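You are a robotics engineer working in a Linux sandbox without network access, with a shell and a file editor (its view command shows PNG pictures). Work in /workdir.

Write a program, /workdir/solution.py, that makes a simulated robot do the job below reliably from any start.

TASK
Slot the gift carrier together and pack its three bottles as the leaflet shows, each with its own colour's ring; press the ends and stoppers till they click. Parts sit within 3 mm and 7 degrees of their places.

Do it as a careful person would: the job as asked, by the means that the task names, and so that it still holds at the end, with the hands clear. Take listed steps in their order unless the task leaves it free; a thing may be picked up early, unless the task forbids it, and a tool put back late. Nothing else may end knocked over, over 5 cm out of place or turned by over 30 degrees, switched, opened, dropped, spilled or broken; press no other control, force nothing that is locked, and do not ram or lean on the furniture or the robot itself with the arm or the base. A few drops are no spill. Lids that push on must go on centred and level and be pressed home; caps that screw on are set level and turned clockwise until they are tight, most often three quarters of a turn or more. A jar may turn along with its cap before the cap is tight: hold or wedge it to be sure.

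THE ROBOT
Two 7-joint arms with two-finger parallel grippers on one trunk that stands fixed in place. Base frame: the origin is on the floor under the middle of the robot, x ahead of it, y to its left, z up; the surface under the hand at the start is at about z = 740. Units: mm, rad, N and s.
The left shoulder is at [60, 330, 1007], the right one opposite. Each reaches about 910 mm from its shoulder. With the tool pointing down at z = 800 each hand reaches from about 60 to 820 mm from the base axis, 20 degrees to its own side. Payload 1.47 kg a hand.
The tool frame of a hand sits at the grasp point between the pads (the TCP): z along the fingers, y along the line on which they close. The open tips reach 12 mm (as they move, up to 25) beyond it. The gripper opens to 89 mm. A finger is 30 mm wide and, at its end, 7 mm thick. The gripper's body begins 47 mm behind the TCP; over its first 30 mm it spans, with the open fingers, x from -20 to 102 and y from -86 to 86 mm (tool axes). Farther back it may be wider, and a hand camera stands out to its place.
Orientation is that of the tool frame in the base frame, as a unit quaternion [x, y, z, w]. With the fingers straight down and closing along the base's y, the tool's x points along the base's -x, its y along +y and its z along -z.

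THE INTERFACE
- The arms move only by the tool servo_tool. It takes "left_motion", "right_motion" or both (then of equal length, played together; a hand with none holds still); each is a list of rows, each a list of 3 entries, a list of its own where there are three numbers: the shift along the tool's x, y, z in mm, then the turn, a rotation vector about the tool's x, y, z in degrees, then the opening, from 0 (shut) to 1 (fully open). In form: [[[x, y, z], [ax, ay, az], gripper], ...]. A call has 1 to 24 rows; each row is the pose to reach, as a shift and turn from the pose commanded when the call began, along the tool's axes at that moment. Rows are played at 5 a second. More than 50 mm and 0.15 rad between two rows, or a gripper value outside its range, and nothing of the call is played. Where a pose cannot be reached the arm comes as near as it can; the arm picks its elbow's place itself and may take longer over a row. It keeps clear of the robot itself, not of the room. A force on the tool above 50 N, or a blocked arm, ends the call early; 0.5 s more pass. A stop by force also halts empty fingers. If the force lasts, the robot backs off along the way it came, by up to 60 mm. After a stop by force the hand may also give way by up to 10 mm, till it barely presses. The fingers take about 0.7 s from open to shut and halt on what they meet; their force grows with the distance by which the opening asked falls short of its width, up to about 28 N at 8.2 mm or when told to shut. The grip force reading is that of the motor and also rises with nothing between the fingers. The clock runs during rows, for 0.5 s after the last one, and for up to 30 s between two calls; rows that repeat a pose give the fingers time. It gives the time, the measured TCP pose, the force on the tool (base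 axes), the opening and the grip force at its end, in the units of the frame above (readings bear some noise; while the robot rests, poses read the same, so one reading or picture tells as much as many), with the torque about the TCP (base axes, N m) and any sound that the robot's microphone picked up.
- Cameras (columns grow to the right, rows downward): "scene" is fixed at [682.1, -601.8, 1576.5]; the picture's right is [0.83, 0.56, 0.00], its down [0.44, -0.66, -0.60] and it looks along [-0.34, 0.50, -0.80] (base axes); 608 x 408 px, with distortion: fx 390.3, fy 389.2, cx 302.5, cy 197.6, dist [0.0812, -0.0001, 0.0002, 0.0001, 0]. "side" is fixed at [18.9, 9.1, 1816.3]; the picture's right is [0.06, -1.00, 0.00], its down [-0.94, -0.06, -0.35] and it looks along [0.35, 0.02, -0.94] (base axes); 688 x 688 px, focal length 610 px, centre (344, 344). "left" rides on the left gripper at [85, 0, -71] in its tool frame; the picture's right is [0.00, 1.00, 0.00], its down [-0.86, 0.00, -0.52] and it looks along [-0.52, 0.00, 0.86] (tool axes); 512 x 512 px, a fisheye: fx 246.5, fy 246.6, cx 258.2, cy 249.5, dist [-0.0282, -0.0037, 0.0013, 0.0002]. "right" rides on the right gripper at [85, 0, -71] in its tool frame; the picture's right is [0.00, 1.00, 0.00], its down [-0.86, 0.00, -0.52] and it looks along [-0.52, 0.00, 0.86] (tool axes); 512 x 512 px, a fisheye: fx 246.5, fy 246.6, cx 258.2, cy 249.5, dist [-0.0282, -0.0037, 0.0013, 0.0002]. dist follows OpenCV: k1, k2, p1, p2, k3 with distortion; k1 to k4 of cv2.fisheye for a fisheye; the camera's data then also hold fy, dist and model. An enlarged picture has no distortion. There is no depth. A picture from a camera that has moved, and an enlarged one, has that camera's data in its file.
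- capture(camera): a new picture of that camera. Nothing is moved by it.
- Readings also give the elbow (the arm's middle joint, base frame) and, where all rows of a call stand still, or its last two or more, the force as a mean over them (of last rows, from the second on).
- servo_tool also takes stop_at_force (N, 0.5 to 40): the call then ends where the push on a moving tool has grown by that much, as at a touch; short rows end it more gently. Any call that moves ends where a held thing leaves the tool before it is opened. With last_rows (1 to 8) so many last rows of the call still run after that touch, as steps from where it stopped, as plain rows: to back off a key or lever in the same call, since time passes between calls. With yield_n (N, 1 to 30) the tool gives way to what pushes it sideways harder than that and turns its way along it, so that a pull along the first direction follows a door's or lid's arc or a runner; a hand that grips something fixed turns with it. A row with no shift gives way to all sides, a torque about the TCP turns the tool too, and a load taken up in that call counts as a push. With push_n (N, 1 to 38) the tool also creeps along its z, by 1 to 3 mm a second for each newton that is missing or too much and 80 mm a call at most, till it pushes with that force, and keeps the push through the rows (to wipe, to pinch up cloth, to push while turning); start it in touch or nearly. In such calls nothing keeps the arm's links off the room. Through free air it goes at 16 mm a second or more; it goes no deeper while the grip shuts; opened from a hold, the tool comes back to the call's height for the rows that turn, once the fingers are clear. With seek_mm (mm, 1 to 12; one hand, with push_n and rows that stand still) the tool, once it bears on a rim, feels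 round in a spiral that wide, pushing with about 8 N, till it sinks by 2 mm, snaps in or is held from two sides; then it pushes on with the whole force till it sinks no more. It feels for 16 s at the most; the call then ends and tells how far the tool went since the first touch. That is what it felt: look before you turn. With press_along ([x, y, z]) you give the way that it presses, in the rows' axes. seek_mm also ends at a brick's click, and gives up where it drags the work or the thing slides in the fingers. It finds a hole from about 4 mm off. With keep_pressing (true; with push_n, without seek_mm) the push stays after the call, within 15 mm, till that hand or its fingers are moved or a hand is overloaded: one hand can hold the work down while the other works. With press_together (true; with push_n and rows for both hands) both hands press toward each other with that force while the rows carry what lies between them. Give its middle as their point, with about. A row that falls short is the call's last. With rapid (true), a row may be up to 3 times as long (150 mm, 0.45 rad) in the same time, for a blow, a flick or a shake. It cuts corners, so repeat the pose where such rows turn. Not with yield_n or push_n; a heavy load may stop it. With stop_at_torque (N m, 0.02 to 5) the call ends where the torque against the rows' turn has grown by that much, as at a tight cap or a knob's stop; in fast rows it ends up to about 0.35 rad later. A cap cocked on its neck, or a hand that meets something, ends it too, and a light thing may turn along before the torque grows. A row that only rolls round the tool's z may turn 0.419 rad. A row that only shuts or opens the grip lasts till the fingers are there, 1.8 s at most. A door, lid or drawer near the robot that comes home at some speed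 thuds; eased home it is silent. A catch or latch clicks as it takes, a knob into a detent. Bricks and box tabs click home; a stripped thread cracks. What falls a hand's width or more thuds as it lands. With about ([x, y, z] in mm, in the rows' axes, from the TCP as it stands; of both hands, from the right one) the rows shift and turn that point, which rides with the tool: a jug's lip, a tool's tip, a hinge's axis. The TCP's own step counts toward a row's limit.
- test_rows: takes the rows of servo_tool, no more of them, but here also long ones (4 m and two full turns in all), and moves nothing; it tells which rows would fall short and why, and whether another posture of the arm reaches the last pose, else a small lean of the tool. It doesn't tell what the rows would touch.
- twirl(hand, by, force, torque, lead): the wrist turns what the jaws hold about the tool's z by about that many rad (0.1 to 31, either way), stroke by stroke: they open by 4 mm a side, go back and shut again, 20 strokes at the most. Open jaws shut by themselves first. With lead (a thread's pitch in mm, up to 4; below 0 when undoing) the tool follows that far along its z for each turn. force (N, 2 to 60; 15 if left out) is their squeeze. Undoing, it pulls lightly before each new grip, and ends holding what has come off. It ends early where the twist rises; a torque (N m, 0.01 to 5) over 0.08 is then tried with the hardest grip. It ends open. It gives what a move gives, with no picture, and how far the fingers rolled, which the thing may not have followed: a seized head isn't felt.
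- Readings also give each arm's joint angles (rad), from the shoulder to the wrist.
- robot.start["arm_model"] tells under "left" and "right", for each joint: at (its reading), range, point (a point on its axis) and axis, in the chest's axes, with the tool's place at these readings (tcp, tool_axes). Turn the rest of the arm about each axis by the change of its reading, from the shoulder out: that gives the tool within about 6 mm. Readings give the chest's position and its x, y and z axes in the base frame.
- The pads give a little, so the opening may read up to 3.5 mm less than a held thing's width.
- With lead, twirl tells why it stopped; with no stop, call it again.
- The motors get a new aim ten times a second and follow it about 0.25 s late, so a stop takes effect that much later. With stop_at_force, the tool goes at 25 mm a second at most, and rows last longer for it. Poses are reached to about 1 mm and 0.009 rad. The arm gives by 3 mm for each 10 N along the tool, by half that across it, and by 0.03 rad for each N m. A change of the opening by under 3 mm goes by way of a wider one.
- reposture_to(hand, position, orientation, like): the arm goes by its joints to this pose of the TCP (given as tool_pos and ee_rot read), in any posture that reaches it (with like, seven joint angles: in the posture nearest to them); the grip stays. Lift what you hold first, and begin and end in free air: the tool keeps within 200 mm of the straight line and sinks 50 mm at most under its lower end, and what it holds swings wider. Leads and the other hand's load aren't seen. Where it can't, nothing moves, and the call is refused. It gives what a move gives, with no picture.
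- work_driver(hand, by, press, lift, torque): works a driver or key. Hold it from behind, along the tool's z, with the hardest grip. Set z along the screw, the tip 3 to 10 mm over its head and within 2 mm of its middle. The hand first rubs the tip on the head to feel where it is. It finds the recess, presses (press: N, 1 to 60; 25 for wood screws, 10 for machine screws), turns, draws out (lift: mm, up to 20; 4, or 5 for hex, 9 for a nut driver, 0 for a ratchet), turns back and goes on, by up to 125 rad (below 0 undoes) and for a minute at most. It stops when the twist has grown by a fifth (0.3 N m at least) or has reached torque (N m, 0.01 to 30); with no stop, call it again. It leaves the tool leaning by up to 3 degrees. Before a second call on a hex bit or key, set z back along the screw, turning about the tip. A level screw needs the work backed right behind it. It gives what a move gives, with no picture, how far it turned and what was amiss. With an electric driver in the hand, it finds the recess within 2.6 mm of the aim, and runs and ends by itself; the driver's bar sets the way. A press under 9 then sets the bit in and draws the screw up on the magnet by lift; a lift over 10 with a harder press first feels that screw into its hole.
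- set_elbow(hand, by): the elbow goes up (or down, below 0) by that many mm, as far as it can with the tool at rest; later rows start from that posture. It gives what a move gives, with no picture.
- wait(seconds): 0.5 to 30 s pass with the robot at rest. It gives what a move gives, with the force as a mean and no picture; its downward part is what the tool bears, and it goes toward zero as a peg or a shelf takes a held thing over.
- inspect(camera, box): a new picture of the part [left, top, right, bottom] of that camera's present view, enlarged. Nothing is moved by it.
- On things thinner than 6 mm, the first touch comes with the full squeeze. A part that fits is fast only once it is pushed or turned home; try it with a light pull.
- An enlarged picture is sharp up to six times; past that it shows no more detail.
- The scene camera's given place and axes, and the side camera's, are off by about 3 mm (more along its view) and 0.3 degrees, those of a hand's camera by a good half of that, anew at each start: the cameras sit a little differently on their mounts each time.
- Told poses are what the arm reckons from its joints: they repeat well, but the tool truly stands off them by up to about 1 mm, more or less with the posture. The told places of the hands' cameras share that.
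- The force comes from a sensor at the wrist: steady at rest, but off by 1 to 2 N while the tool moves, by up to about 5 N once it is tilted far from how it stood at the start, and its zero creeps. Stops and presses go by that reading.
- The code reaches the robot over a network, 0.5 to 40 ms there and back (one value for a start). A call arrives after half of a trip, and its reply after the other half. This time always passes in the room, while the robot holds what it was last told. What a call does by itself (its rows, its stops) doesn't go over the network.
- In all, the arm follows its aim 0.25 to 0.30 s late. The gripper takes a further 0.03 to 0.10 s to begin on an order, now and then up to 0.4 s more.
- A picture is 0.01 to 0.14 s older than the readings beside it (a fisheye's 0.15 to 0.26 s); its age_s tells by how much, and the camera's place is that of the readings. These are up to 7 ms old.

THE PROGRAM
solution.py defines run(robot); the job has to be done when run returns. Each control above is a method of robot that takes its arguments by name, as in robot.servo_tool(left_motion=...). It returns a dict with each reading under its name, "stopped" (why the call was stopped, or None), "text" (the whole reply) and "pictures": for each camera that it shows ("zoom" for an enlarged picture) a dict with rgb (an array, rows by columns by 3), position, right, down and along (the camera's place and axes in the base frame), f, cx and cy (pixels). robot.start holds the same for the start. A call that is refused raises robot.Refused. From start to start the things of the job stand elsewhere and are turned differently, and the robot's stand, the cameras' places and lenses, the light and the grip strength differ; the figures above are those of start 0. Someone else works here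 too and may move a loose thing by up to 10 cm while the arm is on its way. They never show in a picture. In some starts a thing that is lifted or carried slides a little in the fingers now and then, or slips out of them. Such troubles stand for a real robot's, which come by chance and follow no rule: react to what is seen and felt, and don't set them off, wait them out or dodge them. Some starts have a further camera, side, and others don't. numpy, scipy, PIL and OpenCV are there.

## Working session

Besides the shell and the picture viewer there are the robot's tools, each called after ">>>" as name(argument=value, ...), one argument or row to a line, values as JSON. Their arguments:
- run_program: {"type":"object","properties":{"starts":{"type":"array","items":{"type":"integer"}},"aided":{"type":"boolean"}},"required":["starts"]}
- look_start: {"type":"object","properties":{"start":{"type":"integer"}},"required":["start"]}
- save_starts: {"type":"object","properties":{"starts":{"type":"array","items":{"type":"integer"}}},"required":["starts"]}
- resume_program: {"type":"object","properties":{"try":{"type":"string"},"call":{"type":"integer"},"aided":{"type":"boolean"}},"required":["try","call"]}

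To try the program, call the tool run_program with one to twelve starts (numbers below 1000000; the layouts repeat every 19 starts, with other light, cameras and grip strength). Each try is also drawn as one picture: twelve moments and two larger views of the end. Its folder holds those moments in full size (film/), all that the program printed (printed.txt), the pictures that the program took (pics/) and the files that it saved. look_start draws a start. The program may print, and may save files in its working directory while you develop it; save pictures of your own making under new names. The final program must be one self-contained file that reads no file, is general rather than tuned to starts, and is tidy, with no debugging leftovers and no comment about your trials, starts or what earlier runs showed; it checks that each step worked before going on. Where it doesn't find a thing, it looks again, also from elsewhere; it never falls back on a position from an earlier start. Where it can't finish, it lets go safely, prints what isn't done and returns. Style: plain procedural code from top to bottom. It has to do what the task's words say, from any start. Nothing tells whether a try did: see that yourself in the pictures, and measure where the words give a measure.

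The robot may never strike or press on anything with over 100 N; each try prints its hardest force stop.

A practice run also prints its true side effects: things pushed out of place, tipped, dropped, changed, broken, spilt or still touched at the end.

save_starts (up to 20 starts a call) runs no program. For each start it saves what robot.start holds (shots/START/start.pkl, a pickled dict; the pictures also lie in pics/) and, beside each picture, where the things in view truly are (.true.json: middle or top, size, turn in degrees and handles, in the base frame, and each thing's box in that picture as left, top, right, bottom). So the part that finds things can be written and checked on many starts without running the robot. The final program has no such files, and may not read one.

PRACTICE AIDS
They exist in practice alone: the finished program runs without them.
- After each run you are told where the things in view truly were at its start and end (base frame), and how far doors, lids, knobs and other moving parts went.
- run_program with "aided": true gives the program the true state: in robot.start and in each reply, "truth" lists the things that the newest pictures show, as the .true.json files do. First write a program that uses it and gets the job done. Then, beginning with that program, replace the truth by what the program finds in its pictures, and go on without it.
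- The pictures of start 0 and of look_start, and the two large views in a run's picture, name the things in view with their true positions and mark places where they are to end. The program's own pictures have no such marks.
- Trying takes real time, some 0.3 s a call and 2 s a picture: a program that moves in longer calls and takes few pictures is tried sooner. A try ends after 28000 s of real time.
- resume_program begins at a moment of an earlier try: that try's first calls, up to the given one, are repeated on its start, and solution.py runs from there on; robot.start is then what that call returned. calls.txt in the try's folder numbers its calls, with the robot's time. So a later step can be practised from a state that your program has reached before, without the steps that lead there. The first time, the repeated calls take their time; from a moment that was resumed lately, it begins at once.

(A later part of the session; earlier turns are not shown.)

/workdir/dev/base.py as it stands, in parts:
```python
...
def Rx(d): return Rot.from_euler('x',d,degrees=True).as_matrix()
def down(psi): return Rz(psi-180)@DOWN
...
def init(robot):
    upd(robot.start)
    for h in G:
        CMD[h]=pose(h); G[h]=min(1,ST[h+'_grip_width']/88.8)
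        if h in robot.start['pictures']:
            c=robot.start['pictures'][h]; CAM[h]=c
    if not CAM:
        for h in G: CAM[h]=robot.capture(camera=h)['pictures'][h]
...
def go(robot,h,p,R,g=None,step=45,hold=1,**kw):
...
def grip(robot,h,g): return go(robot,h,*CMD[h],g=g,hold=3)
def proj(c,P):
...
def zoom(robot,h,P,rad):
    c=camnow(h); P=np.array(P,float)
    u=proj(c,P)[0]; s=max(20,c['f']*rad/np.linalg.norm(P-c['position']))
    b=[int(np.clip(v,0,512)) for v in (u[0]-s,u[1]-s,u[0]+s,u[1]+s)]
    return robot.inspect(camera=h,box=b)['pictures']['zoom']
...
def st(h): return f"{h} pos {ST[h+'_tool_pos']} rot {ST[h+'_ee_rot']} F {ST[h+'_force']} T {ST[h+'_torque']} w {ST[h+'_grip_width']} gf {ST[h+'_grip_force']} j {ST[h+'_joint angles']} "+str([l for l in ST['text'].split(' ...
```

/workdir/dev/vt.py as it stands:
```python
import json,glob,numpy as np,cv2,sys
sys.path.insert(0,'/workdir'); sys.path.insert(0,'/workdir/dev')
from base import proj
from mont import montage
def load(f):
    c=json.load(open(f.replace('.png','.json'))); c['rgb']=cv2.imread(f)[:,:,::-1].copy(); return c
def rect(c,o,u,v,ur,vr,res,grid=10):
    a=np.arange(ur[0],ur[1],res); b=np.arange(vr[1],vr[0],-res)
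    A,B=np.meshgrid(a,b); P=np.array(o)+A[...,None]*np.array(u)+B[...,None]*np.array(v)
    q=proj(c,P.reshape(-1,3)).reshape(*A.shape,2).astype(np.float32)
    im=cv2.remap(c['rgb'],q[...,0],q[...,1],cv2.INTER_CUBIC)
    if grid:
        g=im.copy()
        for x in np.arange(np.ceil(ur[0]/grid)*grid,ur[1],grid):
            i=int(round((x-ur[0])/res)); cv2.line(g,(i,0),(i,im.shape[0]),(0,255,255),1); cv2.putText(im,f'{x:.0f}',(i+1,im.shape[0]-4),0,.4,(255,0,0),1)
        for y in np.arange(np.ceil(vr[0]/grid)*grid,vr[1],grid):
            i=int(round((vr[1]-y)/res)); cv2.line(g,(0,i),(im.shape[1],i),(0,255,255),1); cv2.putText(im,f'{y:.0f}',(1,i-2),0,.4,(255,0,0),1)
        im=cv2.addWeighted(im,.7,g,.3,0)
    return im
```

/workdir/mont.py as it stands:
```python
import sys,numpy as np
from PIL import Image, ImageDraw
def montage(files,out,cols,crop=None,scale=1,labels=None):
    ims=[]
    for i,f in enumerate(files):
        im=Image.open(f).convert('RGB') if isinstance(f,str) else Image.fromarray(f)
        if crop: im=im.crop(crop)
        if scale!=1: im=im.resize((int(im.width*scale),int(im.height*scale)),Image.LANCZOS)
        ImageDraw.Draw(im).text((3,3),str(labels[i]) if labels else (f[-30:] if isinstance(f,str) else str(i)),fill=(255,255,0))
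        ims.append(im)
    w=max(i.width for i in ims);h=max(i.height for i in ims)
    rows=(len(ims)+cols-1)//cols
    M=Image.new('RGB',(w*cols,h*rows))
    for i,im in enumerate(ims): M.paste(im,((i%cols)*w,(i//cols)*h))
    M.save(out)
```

View /workdir/v/a.png

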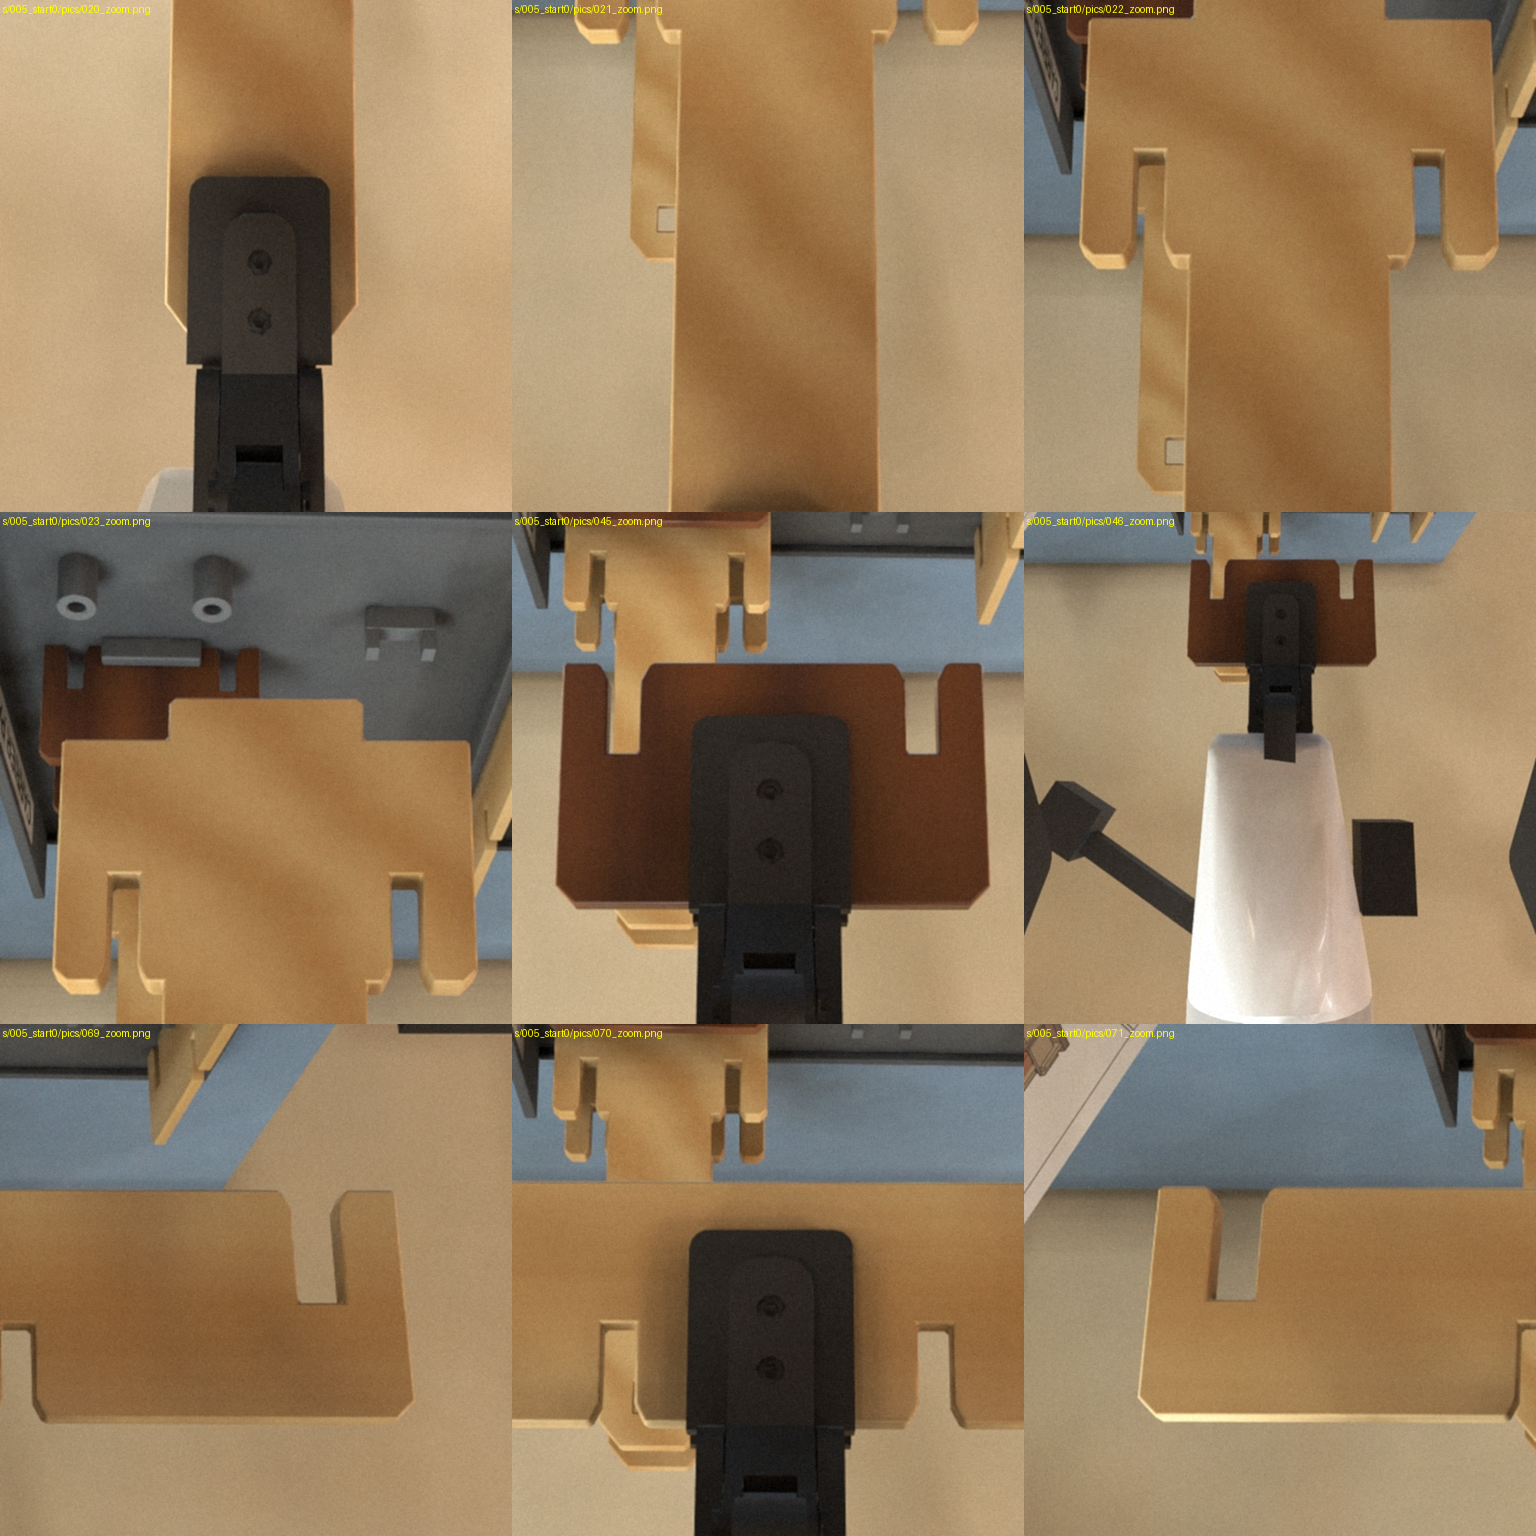

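```bash
cd /workdir; python3 -c "
import sys; sys.path.insert(0,'dev')
from vt import *
d='runs/005_start0/pics/'
ims=[rect(load(d+'023_zoom.png'),[430,105.5,1100-199],[1,0,0],[0,0,1],(-55,55),(-8,80),.125),
rect(load(d+'045_zoom.png'),[430,107,1000-39],[1,0,0],[0,0,1],(-55,55),(-8,80),.125),
rect(load(d+'069_zoom.png'),[430,107,1000-37],[1,0,0],[0,0,1],(15,125),(-8,60),.125),
rect(load(d+'071_zoom.png'),[430,107,1000-37],[1,0,0],[0,0,1],(-125,-15),(-8,60),.125),
]
montage(ims,'v/a.png',2)"
```

```text
(no output)
```

View /workdir/v/a.png

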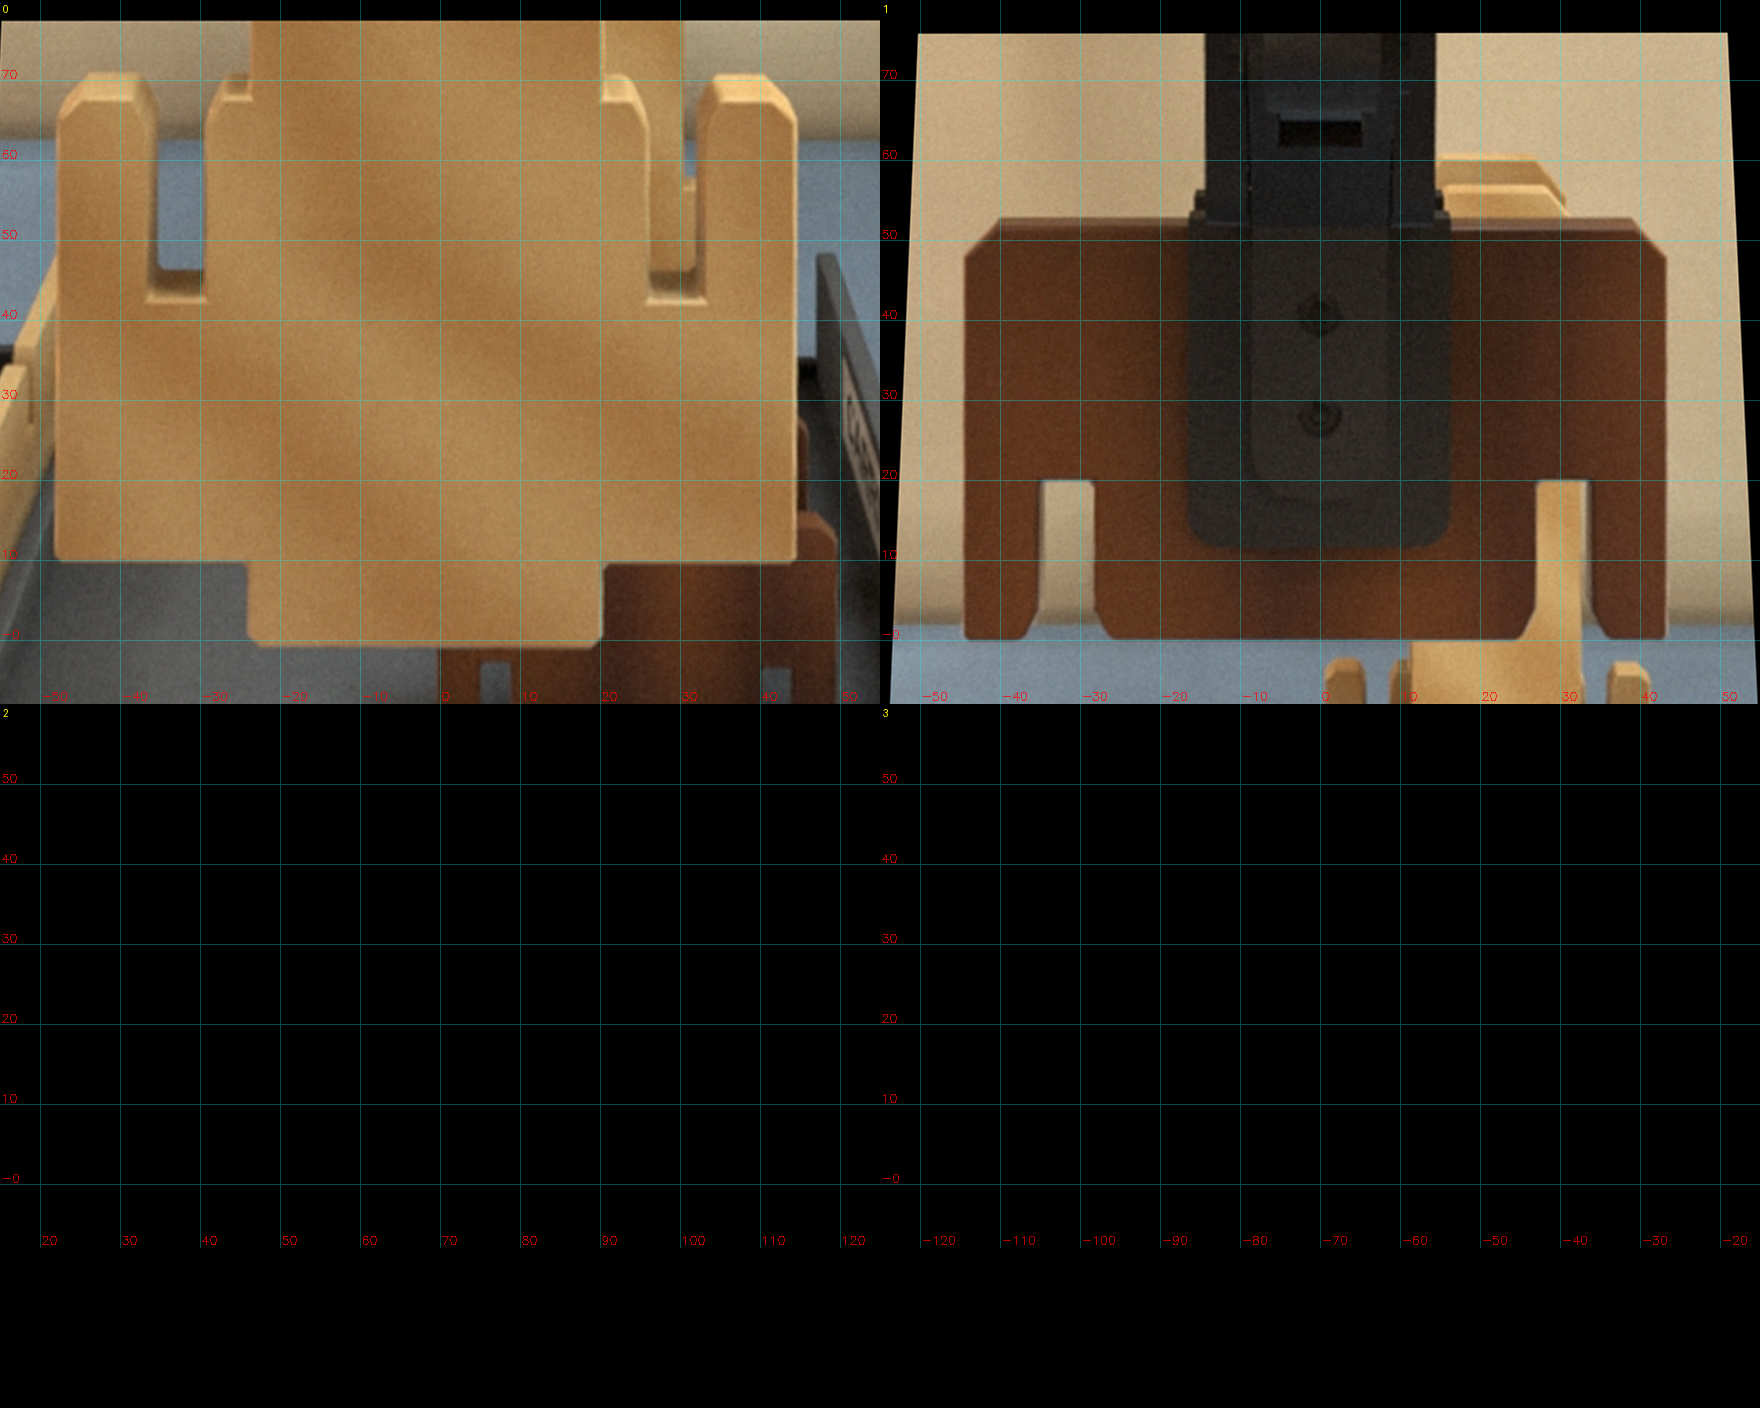

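```bash
cd /workdir; python3 -c "
import sys; sys.path.insert(0,'dev')
from vt import *
d='runs/005_start0/pics/'
ims=[
rect(load(d+'069_zoom.png'),[430,107,1000-37],[1,0,0],[0,0,1],(-125,-15),(-8,60),.125),
rect(load(d+'071_zoom.png'),[430,107,1000-37],[1,0,0],[0,0,1],(15,125),(-8,60),.125),
rect(load(d+'070_zoom.png'),[430,107,1000-37],[1,0,0],[0,0,1],(-55,55),(-8,60),.125),
rect(load(d+'046_zoom.png'),[430,107,1000],[1,0,0],[0,0,1],(-110,110),(-30,150),.33),
]
montage(ims,'v/a.png',2)"
```

```text
(no output)
```

View /workdir/v/a.png

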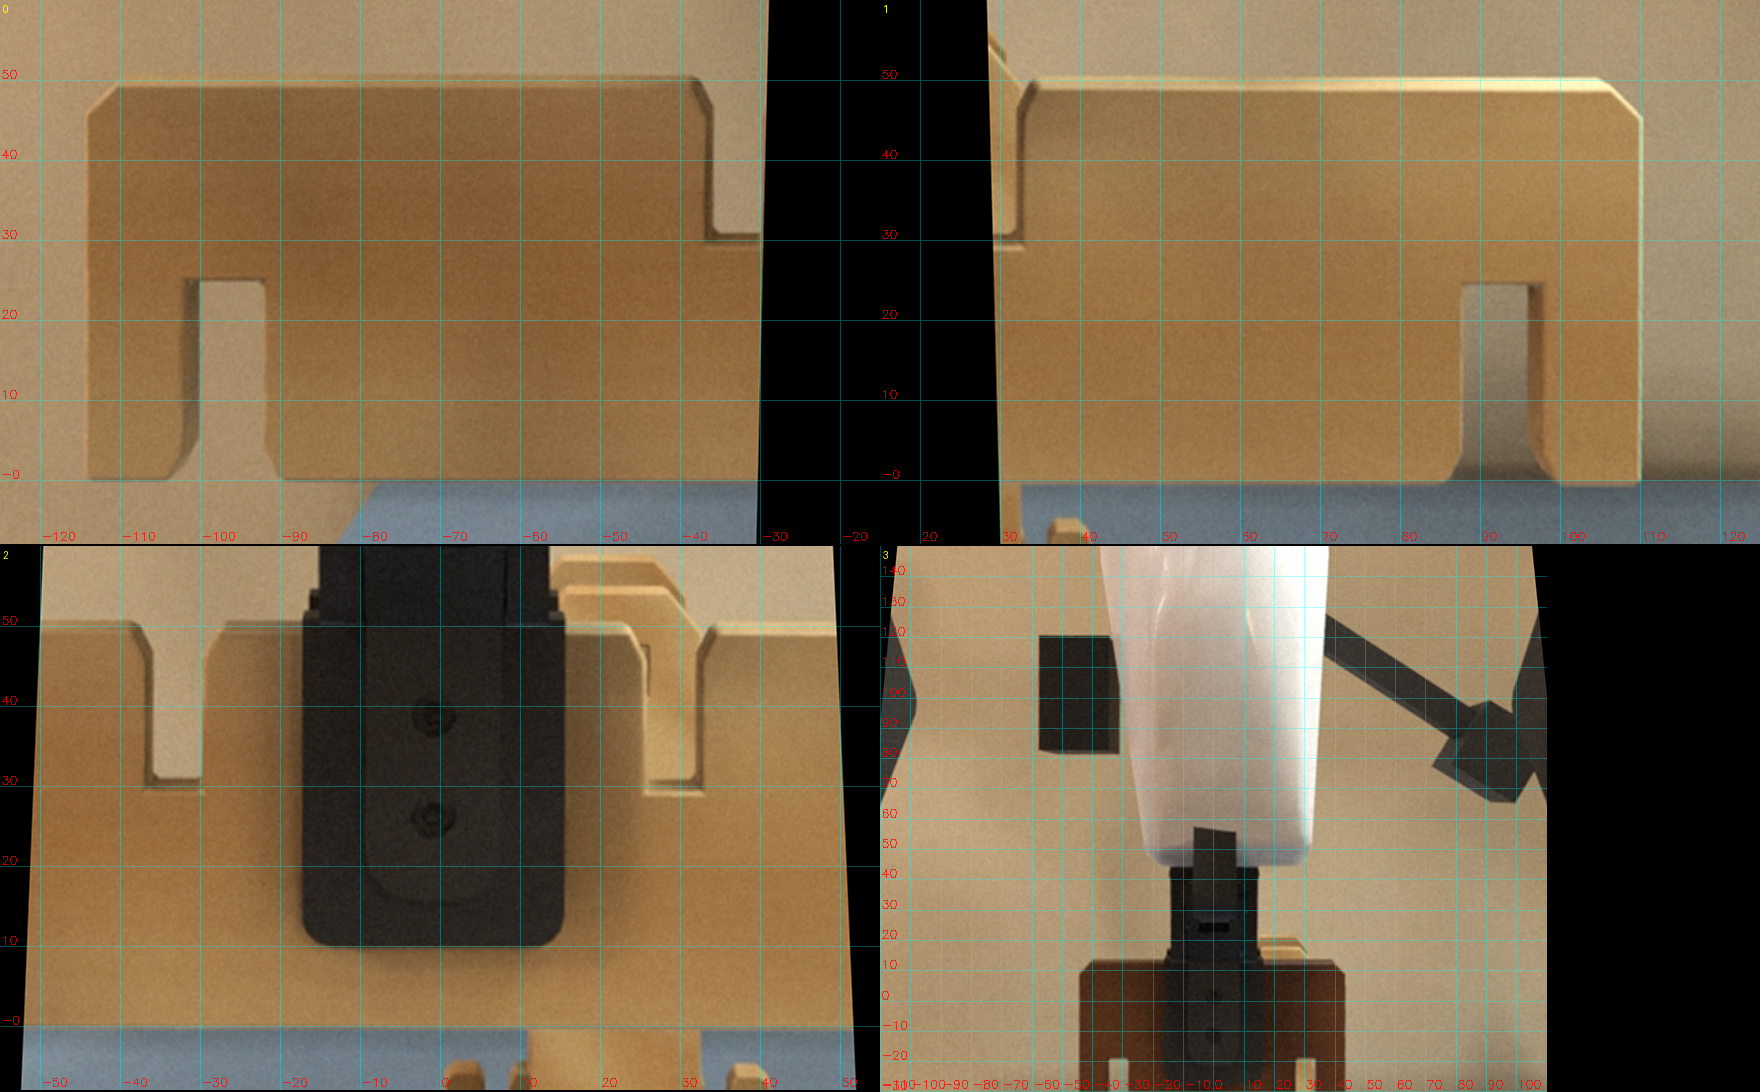

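```bash
cd /workdir; python3 -c "
import sys; sys.path.insert(0,'dev')
from vt import *
from scipy.optimize import least_squares
c=load('shots/0/pics/000_side.png')
for u in [(377,310),(411,392),(574,289)]:
    print(least_squares(lambda p:proj(c,[p[0],p[1],766])[0]-u,[400,0]).x)
c=load('runs/004_start0/pics/005_zoom.png')
print(least_squares(lambda p:proj(c,[p[0],p[1],766])[0]-(97,313),[400,0]).x)
"
cat > dev/e1.py <<'E'
LOG=open('log.txt','w')
def log(*a): print(*a,file=LOG,flush=True)
def run(robot):
    init(robot)
    RV=Rx(45)@down(-90)
    go(robot,'right',[430,-250,1100],down(-90))
    go(robot,'left',[380,83,900],down(0))
    for dy in (-95,95): zoom(robot,'left',[338+(-dy*.156),83+dy,756],55)
    go(robot,'left',[380,83,1100],down(0))
    for name,c,zg,psi,g in (('bar',[365,64],783,56,.45),('peg',[528,80],786,0,.45),('stop',[483,-23],781,0,.6),('ring',[385,-155],771,0,.8),('bottle',[480,-155],905,0,.6),('end',[479,414],976,-2,.3)):
        R=down(psi)
        go(robot,'left',[c[0],c[1],1080],R,g=g)
        go(robot,'left',[c[0],c[1],zg+30],R); 
        go(robot,'left',[c[0],c[1],zg],R,stop_at_force=8); log(name,st('left'))
        grip(robot,'left',0); log(st('left'))
        go(robot,'left',[c[0],c[1],zg+40],R,step=10); log(st('left'))
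        robot.capture(camera='left')
        go(robot,'left',[c[0],c[1],1080],R)
        zz={'bottle':1060,'bar':1010}.get(name,1010)
        go(robot,'left',[430,110,1100],down(0));go(robot,'left',[430,110,zz],down(0 if name in('bar','end') else 90)); log(st('left'))
        go(robot,'right',[430,-60,1050],RV)
        if name=='bar':
            for dx in (-100,100): zoom(robot,'right',[430+dx,110,zz-20],30)
            go(robot,'left',[430,110,zz-100],down(0))
            for dx in (-100,100): zoom(robot,'right',[430+dx,110,zz-120],30)
        elif name=='bottle':
            for dz in (-30,-80,-130): zoom(robot,'right',[430,110,zz+dz],40)
        else: zoom(robot,'right',[430,110,zz-25],35)
        if name in('peg','ring'): zoom(robot,'right',[430,110,zz+60],100)
        if name=='end':
            zoom(robot,'right',[430,110,zz-45],35)
        go(robot,'right',[430,-300,1100],down(-90))
        go(robot,'left',[430,110,1100],down(0))
        go(robot,'left',[c[0],c[1],1100],R)
        go(robot,'left',[c[0],c[1],zg+20],R)
        go(robot,'left',[c[0],c[1],zg],R,stop_at_force=6); log(st('left'))
        grip(robot,'left',g)
        go(robot,'left',[c[0],c[1],1080],R)
    go(robot,'left',[430,110,1100],down(90),g=1)
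    go(robot,'left',[430,110,920],down(90),g=1)
    go(robot,'right',[430,-60,1050],RV)
    for g in (1,.3):
        grip(robot,'left',g); zoom(robot,'right',[430,110,970],100)
E
cat dev/base.py dev/e1.py > solution.py
```

```text
[479.080884   -24.31929603]
[323.61275404 -91.76490939]
[ 545.69367231 -396.04267963]
[477.02750175 -20.88535459]
```

```bash
cd /workdir; sed -i 's/\[483,-23\]/[478,-22]/' dev/e1.py; cat dev/base.py dev/e1.py > solution.py
```

```text
(no output)
```

>>> run_program(
  starts=[0],
  aided=true,
)

```text
start 0: the program ran to its end; ended at 213 s after 131 calls; force stops 0; side effects: none; picture: runs/006_start0/film.png
truly, at the start (base frame, mm): carrier floor middle [338.0, 83.0, 748.0], turned -81.0 degrees; carrier side middle [279.0, 368.0, 771.0], turned -92.0 degrees; carrier divider middle [477.0, 366.0, 772.0], turned -92.0 degrees; handle peg middle [528.0, 80.0, 757.0], turned 109.0 degrees; carrier side middle [324.0, 366.0, 771.0], turned -92.0 degrees; carrier divider middle [476.0, 320.0, 772.0], turned -92.0 degrees; handle peg middle [230.0, 145.0, 757.0], turned 160.0 degrees; handle bar middle [365.0, 64.0, 762.0], turned 56.0 degrees; red gift bottle middle [383.0, -297.0, 821.0], turned -130.0 degrees; red neck ring middle [381.0, -430.0, 746.0], turned -171.0 degrees; yellow gift bottle middle [480.0, -315.0, 821.0], turned -90.0 degrees; yellow neck ring middle [385.0, -155.0, 752.0], turned -90.0 degrees; blue gift bottle middle [480.0, -155.0, 821.0], turned -90.0 degrees; blue neck ring middle [602.0, -311.0, 746.0], turned 39.0 degrees; carrier end middle [480.0, 462.0, 853.0], turned -92.0 degrees; carrier end middle [479.0, 414.0, 853.0], turned -92.0 degrees
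truly, at the end (base frame, mm): carrier floor middle [338.0, 83.0, 748.0], turned -81.0 degrees; carrier side middle [279.0, 368.0, 771.0], turned -92.0 degrees; carrier divider middle [477.0, 366.0, 772.0], turned -92.0 degrees; handle peg middle [528.0, 80.0, 757.0], turned 109.0 degrees; carrier side middle [324.0, 366.0, 771.0], turned -92.0 degrees; carrier divider middle [476.0, 320.0, 772.0], turned -92.0 degrees; handle peg middle [230.0, 145.0, 757.0], turned 160.0 degrees; handle bar middle [365.0, 63.0, 762.0], turned 56.0 degrees; red gift bottle middle [383.0, -297.0, 821.0], turned -130.0 degrees; red neck ring middle [381.0, -430.0, 746.0], turned -171.0 degrees; yellow gift bottle middle [480.0, -315.0, 821.0], turned -90.0 degrees; yellow neck ring middle [385.0, -155.0, 752.0], turned -90.0 degrees; blue gift bottle middle [479.0, -156.0, 821.0], turned -90.0 degrees; blue neck ring middle [602.0, -311.0, 746.0], turned 39.0 degrees; carrier end middle [480.0, 462.0, 853.0], turned -92.0 degrees; carrier end middle [478.0, 414.0, 853.0], turned -92.0 degrees
STOP left None 22.5 ["left joints allow a turn about the tool's z of: [4.712, -2.618]"]
STOP left stopped in row 1 (left hand): the force on the tool changed by as much as was asked; the commanded pose now lies on the row's line, as far along as the tool got 52.0 ["left joints allow a turn about the tool's z of: [4.712, -2.618]", "stopped in row 1 (left hand): the force on the tool changed by as much as was asked; the commanded pose now lies on the row's line, as far along as the tool got"]
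STOP left None 14.5 ["left joints allow a turn about the tool's z of: [4.538, -2.618]"]
STOP left None 18.8 ["left joints allow a turn about the tool's z of: [4.363, -2.094]"]
STOP left None 30.3 ["left joints allow a turn about the tool's z of: [4.712, -2.618]"]
STOP left stopped in row 1 (left hand): the force on the tool changed by as much as was asked; the commanded pose now lies on the row's line, as far along as the tool got 49.7 ["left joints allow a turn about the tool's z of: [4.712, -2.618]", "stopped in row 1 (left hand): the force on the tool changed by as much as was asked; the commanded pose now lies on the row's line, as far along as the tool got"]
STOP left None 3.0 ["left joints allow a turn about the tool's z of: [4.363, -2.094]"]
STOP left None 13.5 ['left hand out of reach, approached as far as the arm can: row 6 (row 6: the arm is stretched; short by 13.0 mm and 0.0 rad)', "left joints allow a turn about the tool's z of: [4.014, -2.269]"]
```

```bash
cd /workdir; d=$(ls -d runs/* | tail -1); ls $d; cut -c1-150 $d/log.txt | sed 's/rot \[[^]]*\]//'; python3 -c "
from mont import *
import glob
montage(sorted(glob.glob('$d/pics/*zoom.png')),'v/a.png',5,None,.75)"
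```

```text
calls.txt
film
film.png
log.txt
pics
printed.txt
solution.py
bar left pos [365.1, 63.5, 783.2]  F [-0.1, -0.5, 0.2] T [0.09, -0.01, 0.0] w 40.0 gf 0.1 j [0.3, 0.154, 0.405, 2.48
left pos [365.0, 63.5, 783.1]  F [-0.1, -0.7, 0.2] T [0.1, -0.01, 0.0] w 16.0 gf 27.7 j [0.3, 0.154, 0.405, 2.484, -
left pos [365.1, 63.1, 823.1]  F [0.1, -0.5, -0.5] T [0.07, 0.02, 0.0] w 16.0 gf 27.5 j [0.291, 0.038, 0.426, 2.464,
left pos [430.0, 109.7, 1009.6]  F [0.3, -0.2, -0.1] T [0.02, 0.05, 0.0] w 16.0 gf 27.7 j [0.304, -0.155, 0.216, 2.082, 0.0
left pos [365.0, 63.1, 783.3]  F [-0.3, -0.1, 0.0] T [0.0, -0.03, 0.0] w 16.0 gf 27.6 j [0.325, 0.152, 0.384, 2.485, -0.
peg left pos [527.9, 79.9, 785.7]  F [-0.2, 0.0, 0.2] T [0.0, -0.02, 0.0] w 40.0 gf 0.1 j [0.281, 0.468, 0.222, 1.988,
left pos [527.9, 79.9, 785.8]  F [-0.3, 0.1, 0.3] T [0.0, -0.04, 0.0] w 12.8 gf 28.2 j [0.281, 0.468, 0.222, 1.988, -0
left pos [527.7, 79.9, 826.4]  F [-0.1, -0.4, 0.3] T [0.07, -0.01, 0.0] w 12.8 gf 28.4 j [0.271, 0.389, 0.236, 1.97, -0.1
left pos [430.2, 109.5, 1010.3]  F [0.1, -0.3, 0.4] T [0.05, 0.02, 0.0] w 12.8 gf 27.4 j [0.134, -0.168, 0.379, 2.082
left pos [527.5, 79.7, 786.1]  F [0.0, -0.7, 0.3] T [0.11, 0.0, 0.0] w 12.8 gf 28.2 j [0.286, 0.466, 0.216, 1.99, -0.154, 0
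stop left pos [478.0, -22.5, 781.1]  F [0.1, -0.4, 0.2] T [0.06, 0.02, 0.0] w 53.5 gf 0.2 j [0.456, 0.527, 0.265, 1.918, 
left pos [478.0, -22.5, 781.2]  F [0.2, -0.1, 0.2] T [0.01, 0.03, 0.0] w 27.5 gf 27.5 j [0.456, 0.527, 0.265, 1.918, -0.2
left pos [477.8, -22.6, 821.5]  F [-0.2, -0.5, 0.3] T [0.08, -0.02, 0.0] w 27.5 gf 27.6 j [0.443, 0.45, 0.284, 1.904, -0.
left pos [430.3, 110.0, 1010.1]  F [-0.1, 0.1, 0.3] T [-0.02, -0.01, 0.0] w 27.5 gf 28.0 j [0.176, -0.168, 0.333, 2.0
left pos [478.2, -22.4, 781.4]  F [0.2, -0.4, 0.3] T [0.06, 0.03, -0.01] w 27.5 gf 27.9 j [0.447, 0.525, 0.272, 1.92, -0.
ring left pos [395.8, -161.2, 821.5]  F [0.4, -1.0, 2.4] T [0.18, 0.04, -0.02] w 71.5 gf 0.1 j [0.703, 0.552, 0.328, 1
left pos [393.5, -162.5, 822.0]  F [-0.3, -0.5, 2.9] T [0.05, -0.22, -0.02] w 0.0 gf 22.5 j [0.7, 0.553, 0.335, 1.773,
left pos [385.6, -160.3, 824.5]  F [-0.7, -0.2, 17.7] T [-0.07, -1.69, -0.01] w 0.0 gf 22.8 j [0.686, 0.565, 0.36, 1.73
left pos [431.5, 109.5, 1010.9]  F [0.3, -0.2, 0.2] T [0.02, 0.05, 0.0] w 0.0 gf 22.8 j [0.183, -0.159, 0.333, 2.077,
left pos [395.4, -163.5, 818.8]  F [0.8, -1.6, 1.4] T [0.27, 0.14, 0.03] w 0.0 gf 22.6 j [0.714, 0.552, 0.321, 1.791, 
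bottle left pos [480.9, -154.9, 904.8]  F [0.2, 0.2, 0.1] T [-0.03, 0.03, 0.0] w 53.2 gf 0.0 j [0.695, 0.663, 0.236, 1.304, 
left pos [480.8, -154.9, 904.8]  F [0.3, 0.0, 0.0] T [-0.03, 0.04, 0.0] w 26.0 gf 28.5 j [0.695, 0.663, 0.236, 1.302, -0.155
left pos [480.2, -154.7, 944.5]  F [-0.1, -0.2, -1.6] T [0.02, -0.01, -0.01] w 26.0 gf 27.4 j [0.7, 0.642, 0.239, 1.222, 
left pos [430.4, 110.5, 1059.8]  F [-0.1, -0.5, -1.4] T [0.08, -0.01, -0.01] w 26.0 gf 27.7 j [0.316, -0.169, 0.201, 1.
left pos [479.8, -155.5, 905.4]  F [0.3, -0.3, -1.1] T [0.04, 0.04, -0.01] w 26.0 gf 28.1 j [0.798, 0.653, 0.087, 1.302,
end left pos [481.0, 412.9, 976.3]  F [-0.6, 0.0, 0.2] T [0.0, -0.09, -0.01] w 26.5 gf 0.1 j [0.192, -0.15, -0.368, 2.1
left pos [481.0, 412.9, 976.3]  F [-0.5, -0.1, 0.2] T [0.0, -0.06, -0.01] w 9.2 gf 27.4 j [0.192, -0.15, -0.368, 2.168,
left pos [481.1, 413.2, 1016.8]  F [0.3, -0.7, -0.8] T [0.1, 0.05, -0.01] w 9.2 gf 27.3 j [0.19, -0.176, -0.36, 2.075, 
left pos [431.2, 110.3, 1010.1]  F [-0.2, -0.1, -0.1] T [0.02, -0.01, 0.0] w 8.8 gf 27.9 j [0.417, -0.154, 0.11, 2.08,
left pos [480.6, 413.3, 976.3]  F [0.1, -0.2, 0.1] T [0.01, 0.04, -0.01] w 8.8 gf 28.4 j [0.185, -0.148, -0.361, 2.166, 
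```

View /workdir/v/a.png

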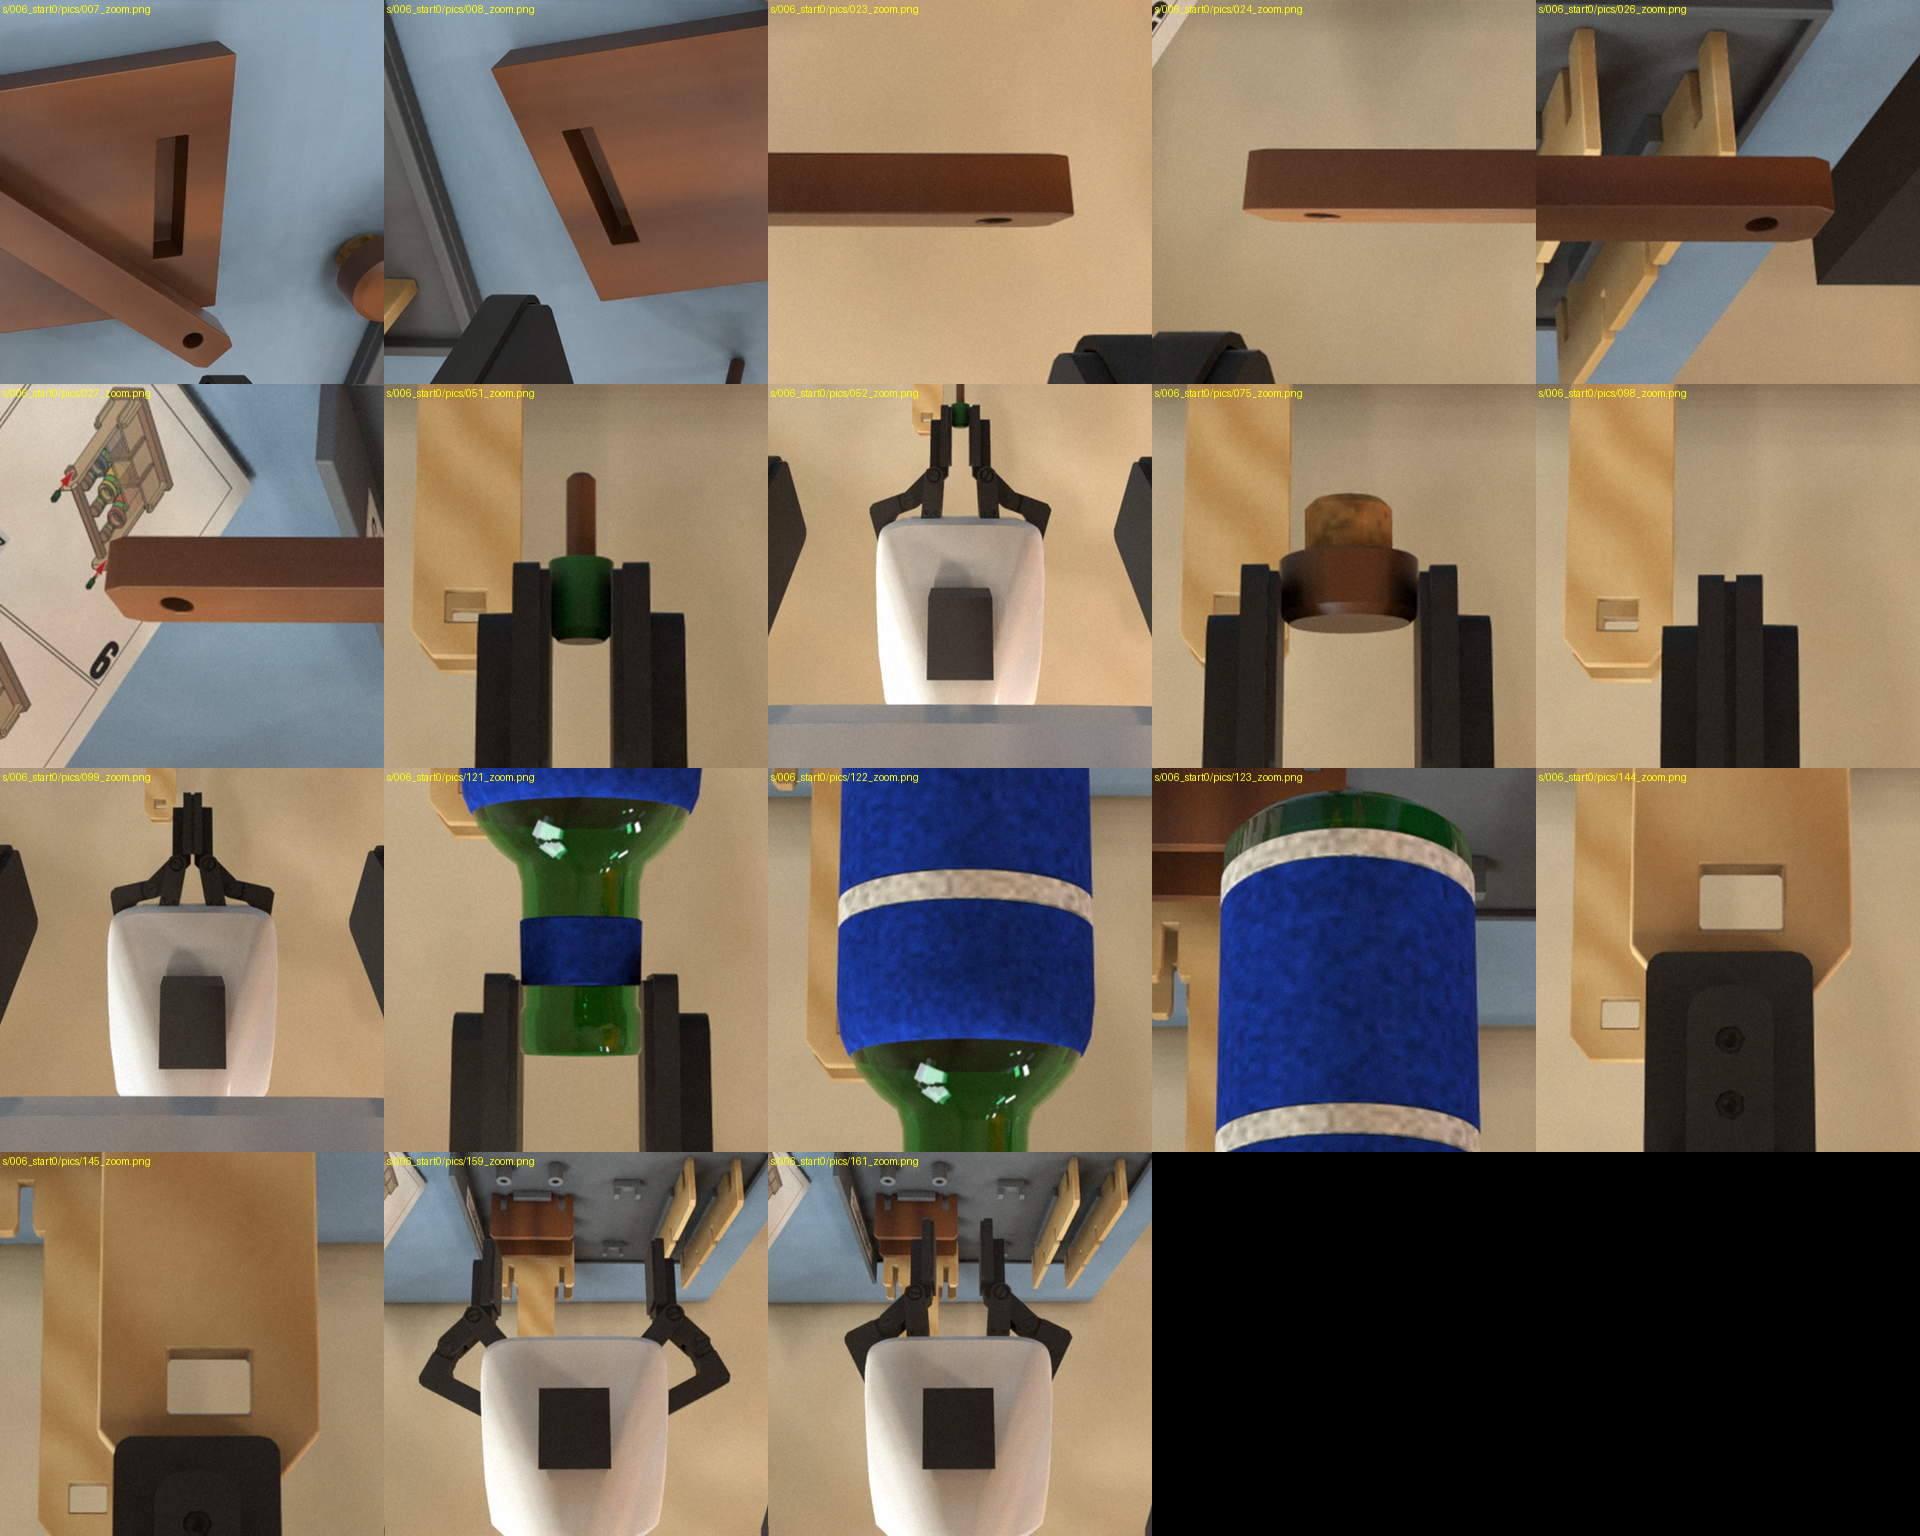

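```bash
cd /workdir; python3 -c "
import sys; sys.path.insert(0,'dev')
from vt import *
d='runs/006_start0/pics/'
X=[1,0,0];Z=[0,0,1]
a=np.radians(-81);U=[np.cos(a),np.sin(a),0];V=[-np.sin(a),np.cos(a),0]
ims=[
rect(load(d+'007_zoom.png'),[338,83,756],U,V,(60,125),(-50,50),.14,5),
rect(load(d+'008_zoom.png'),[338,83,756],U,V,(-125,-60),(-50,50),.14,5),
rect(load(d+'051_zoom.png'),[430,110,1010-46],X,Z,(-25,25),(-8,60),.1,5),
rect(load(d+'075_zoom.png'),[430,110,1010-41],X,Z,(-25,25),(-8,60),.1,5),
rect(load(d+'144_zoom.png'),[430,105.5,1010-230],X,Z,(-25,25),(170,225),.1,5),
rect(load(d+'026_zoom.png'),[430,110,910-15],X,[0,1,0],(-130,-80),(-20,20),.1,5),
rect(load(d+'027_zoom.png'),[430,110,910-15],X,[0,1,0],(80,130),(-20,20),.1,5),
rect(load(d+'159_zoom.png'),[430,110,920],X,Z,(-100,100),(-30,140),.4,10),
]
montage(ims,'v/a.png',4)
ims=[rect(load(d+'121_zoom.png'),[430,110,1060-159],X,Z,(-35,35),(90,165),.12,5),
rect(load(d+'122_zoom.png'),[430,110,1060-159],X,Z,(-35,35),(45,120),.12,5),
rect(load(d+'123_zoom.png'),[430,110,1060-159],X,Z,(-35,35),(-15,60),.12,5),
rect(load(d+'052_zoom.png'),[430,110,1010],X,Z,(-100,100),(-30,140),.34,10),
rect(load(d+'161_zoom.png'),[430,110,920],X,Z,(-100,100),(-30,140),.34,10),
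]
montage(ims,'v/b.png',3)
"
```

```text
(no output)
```

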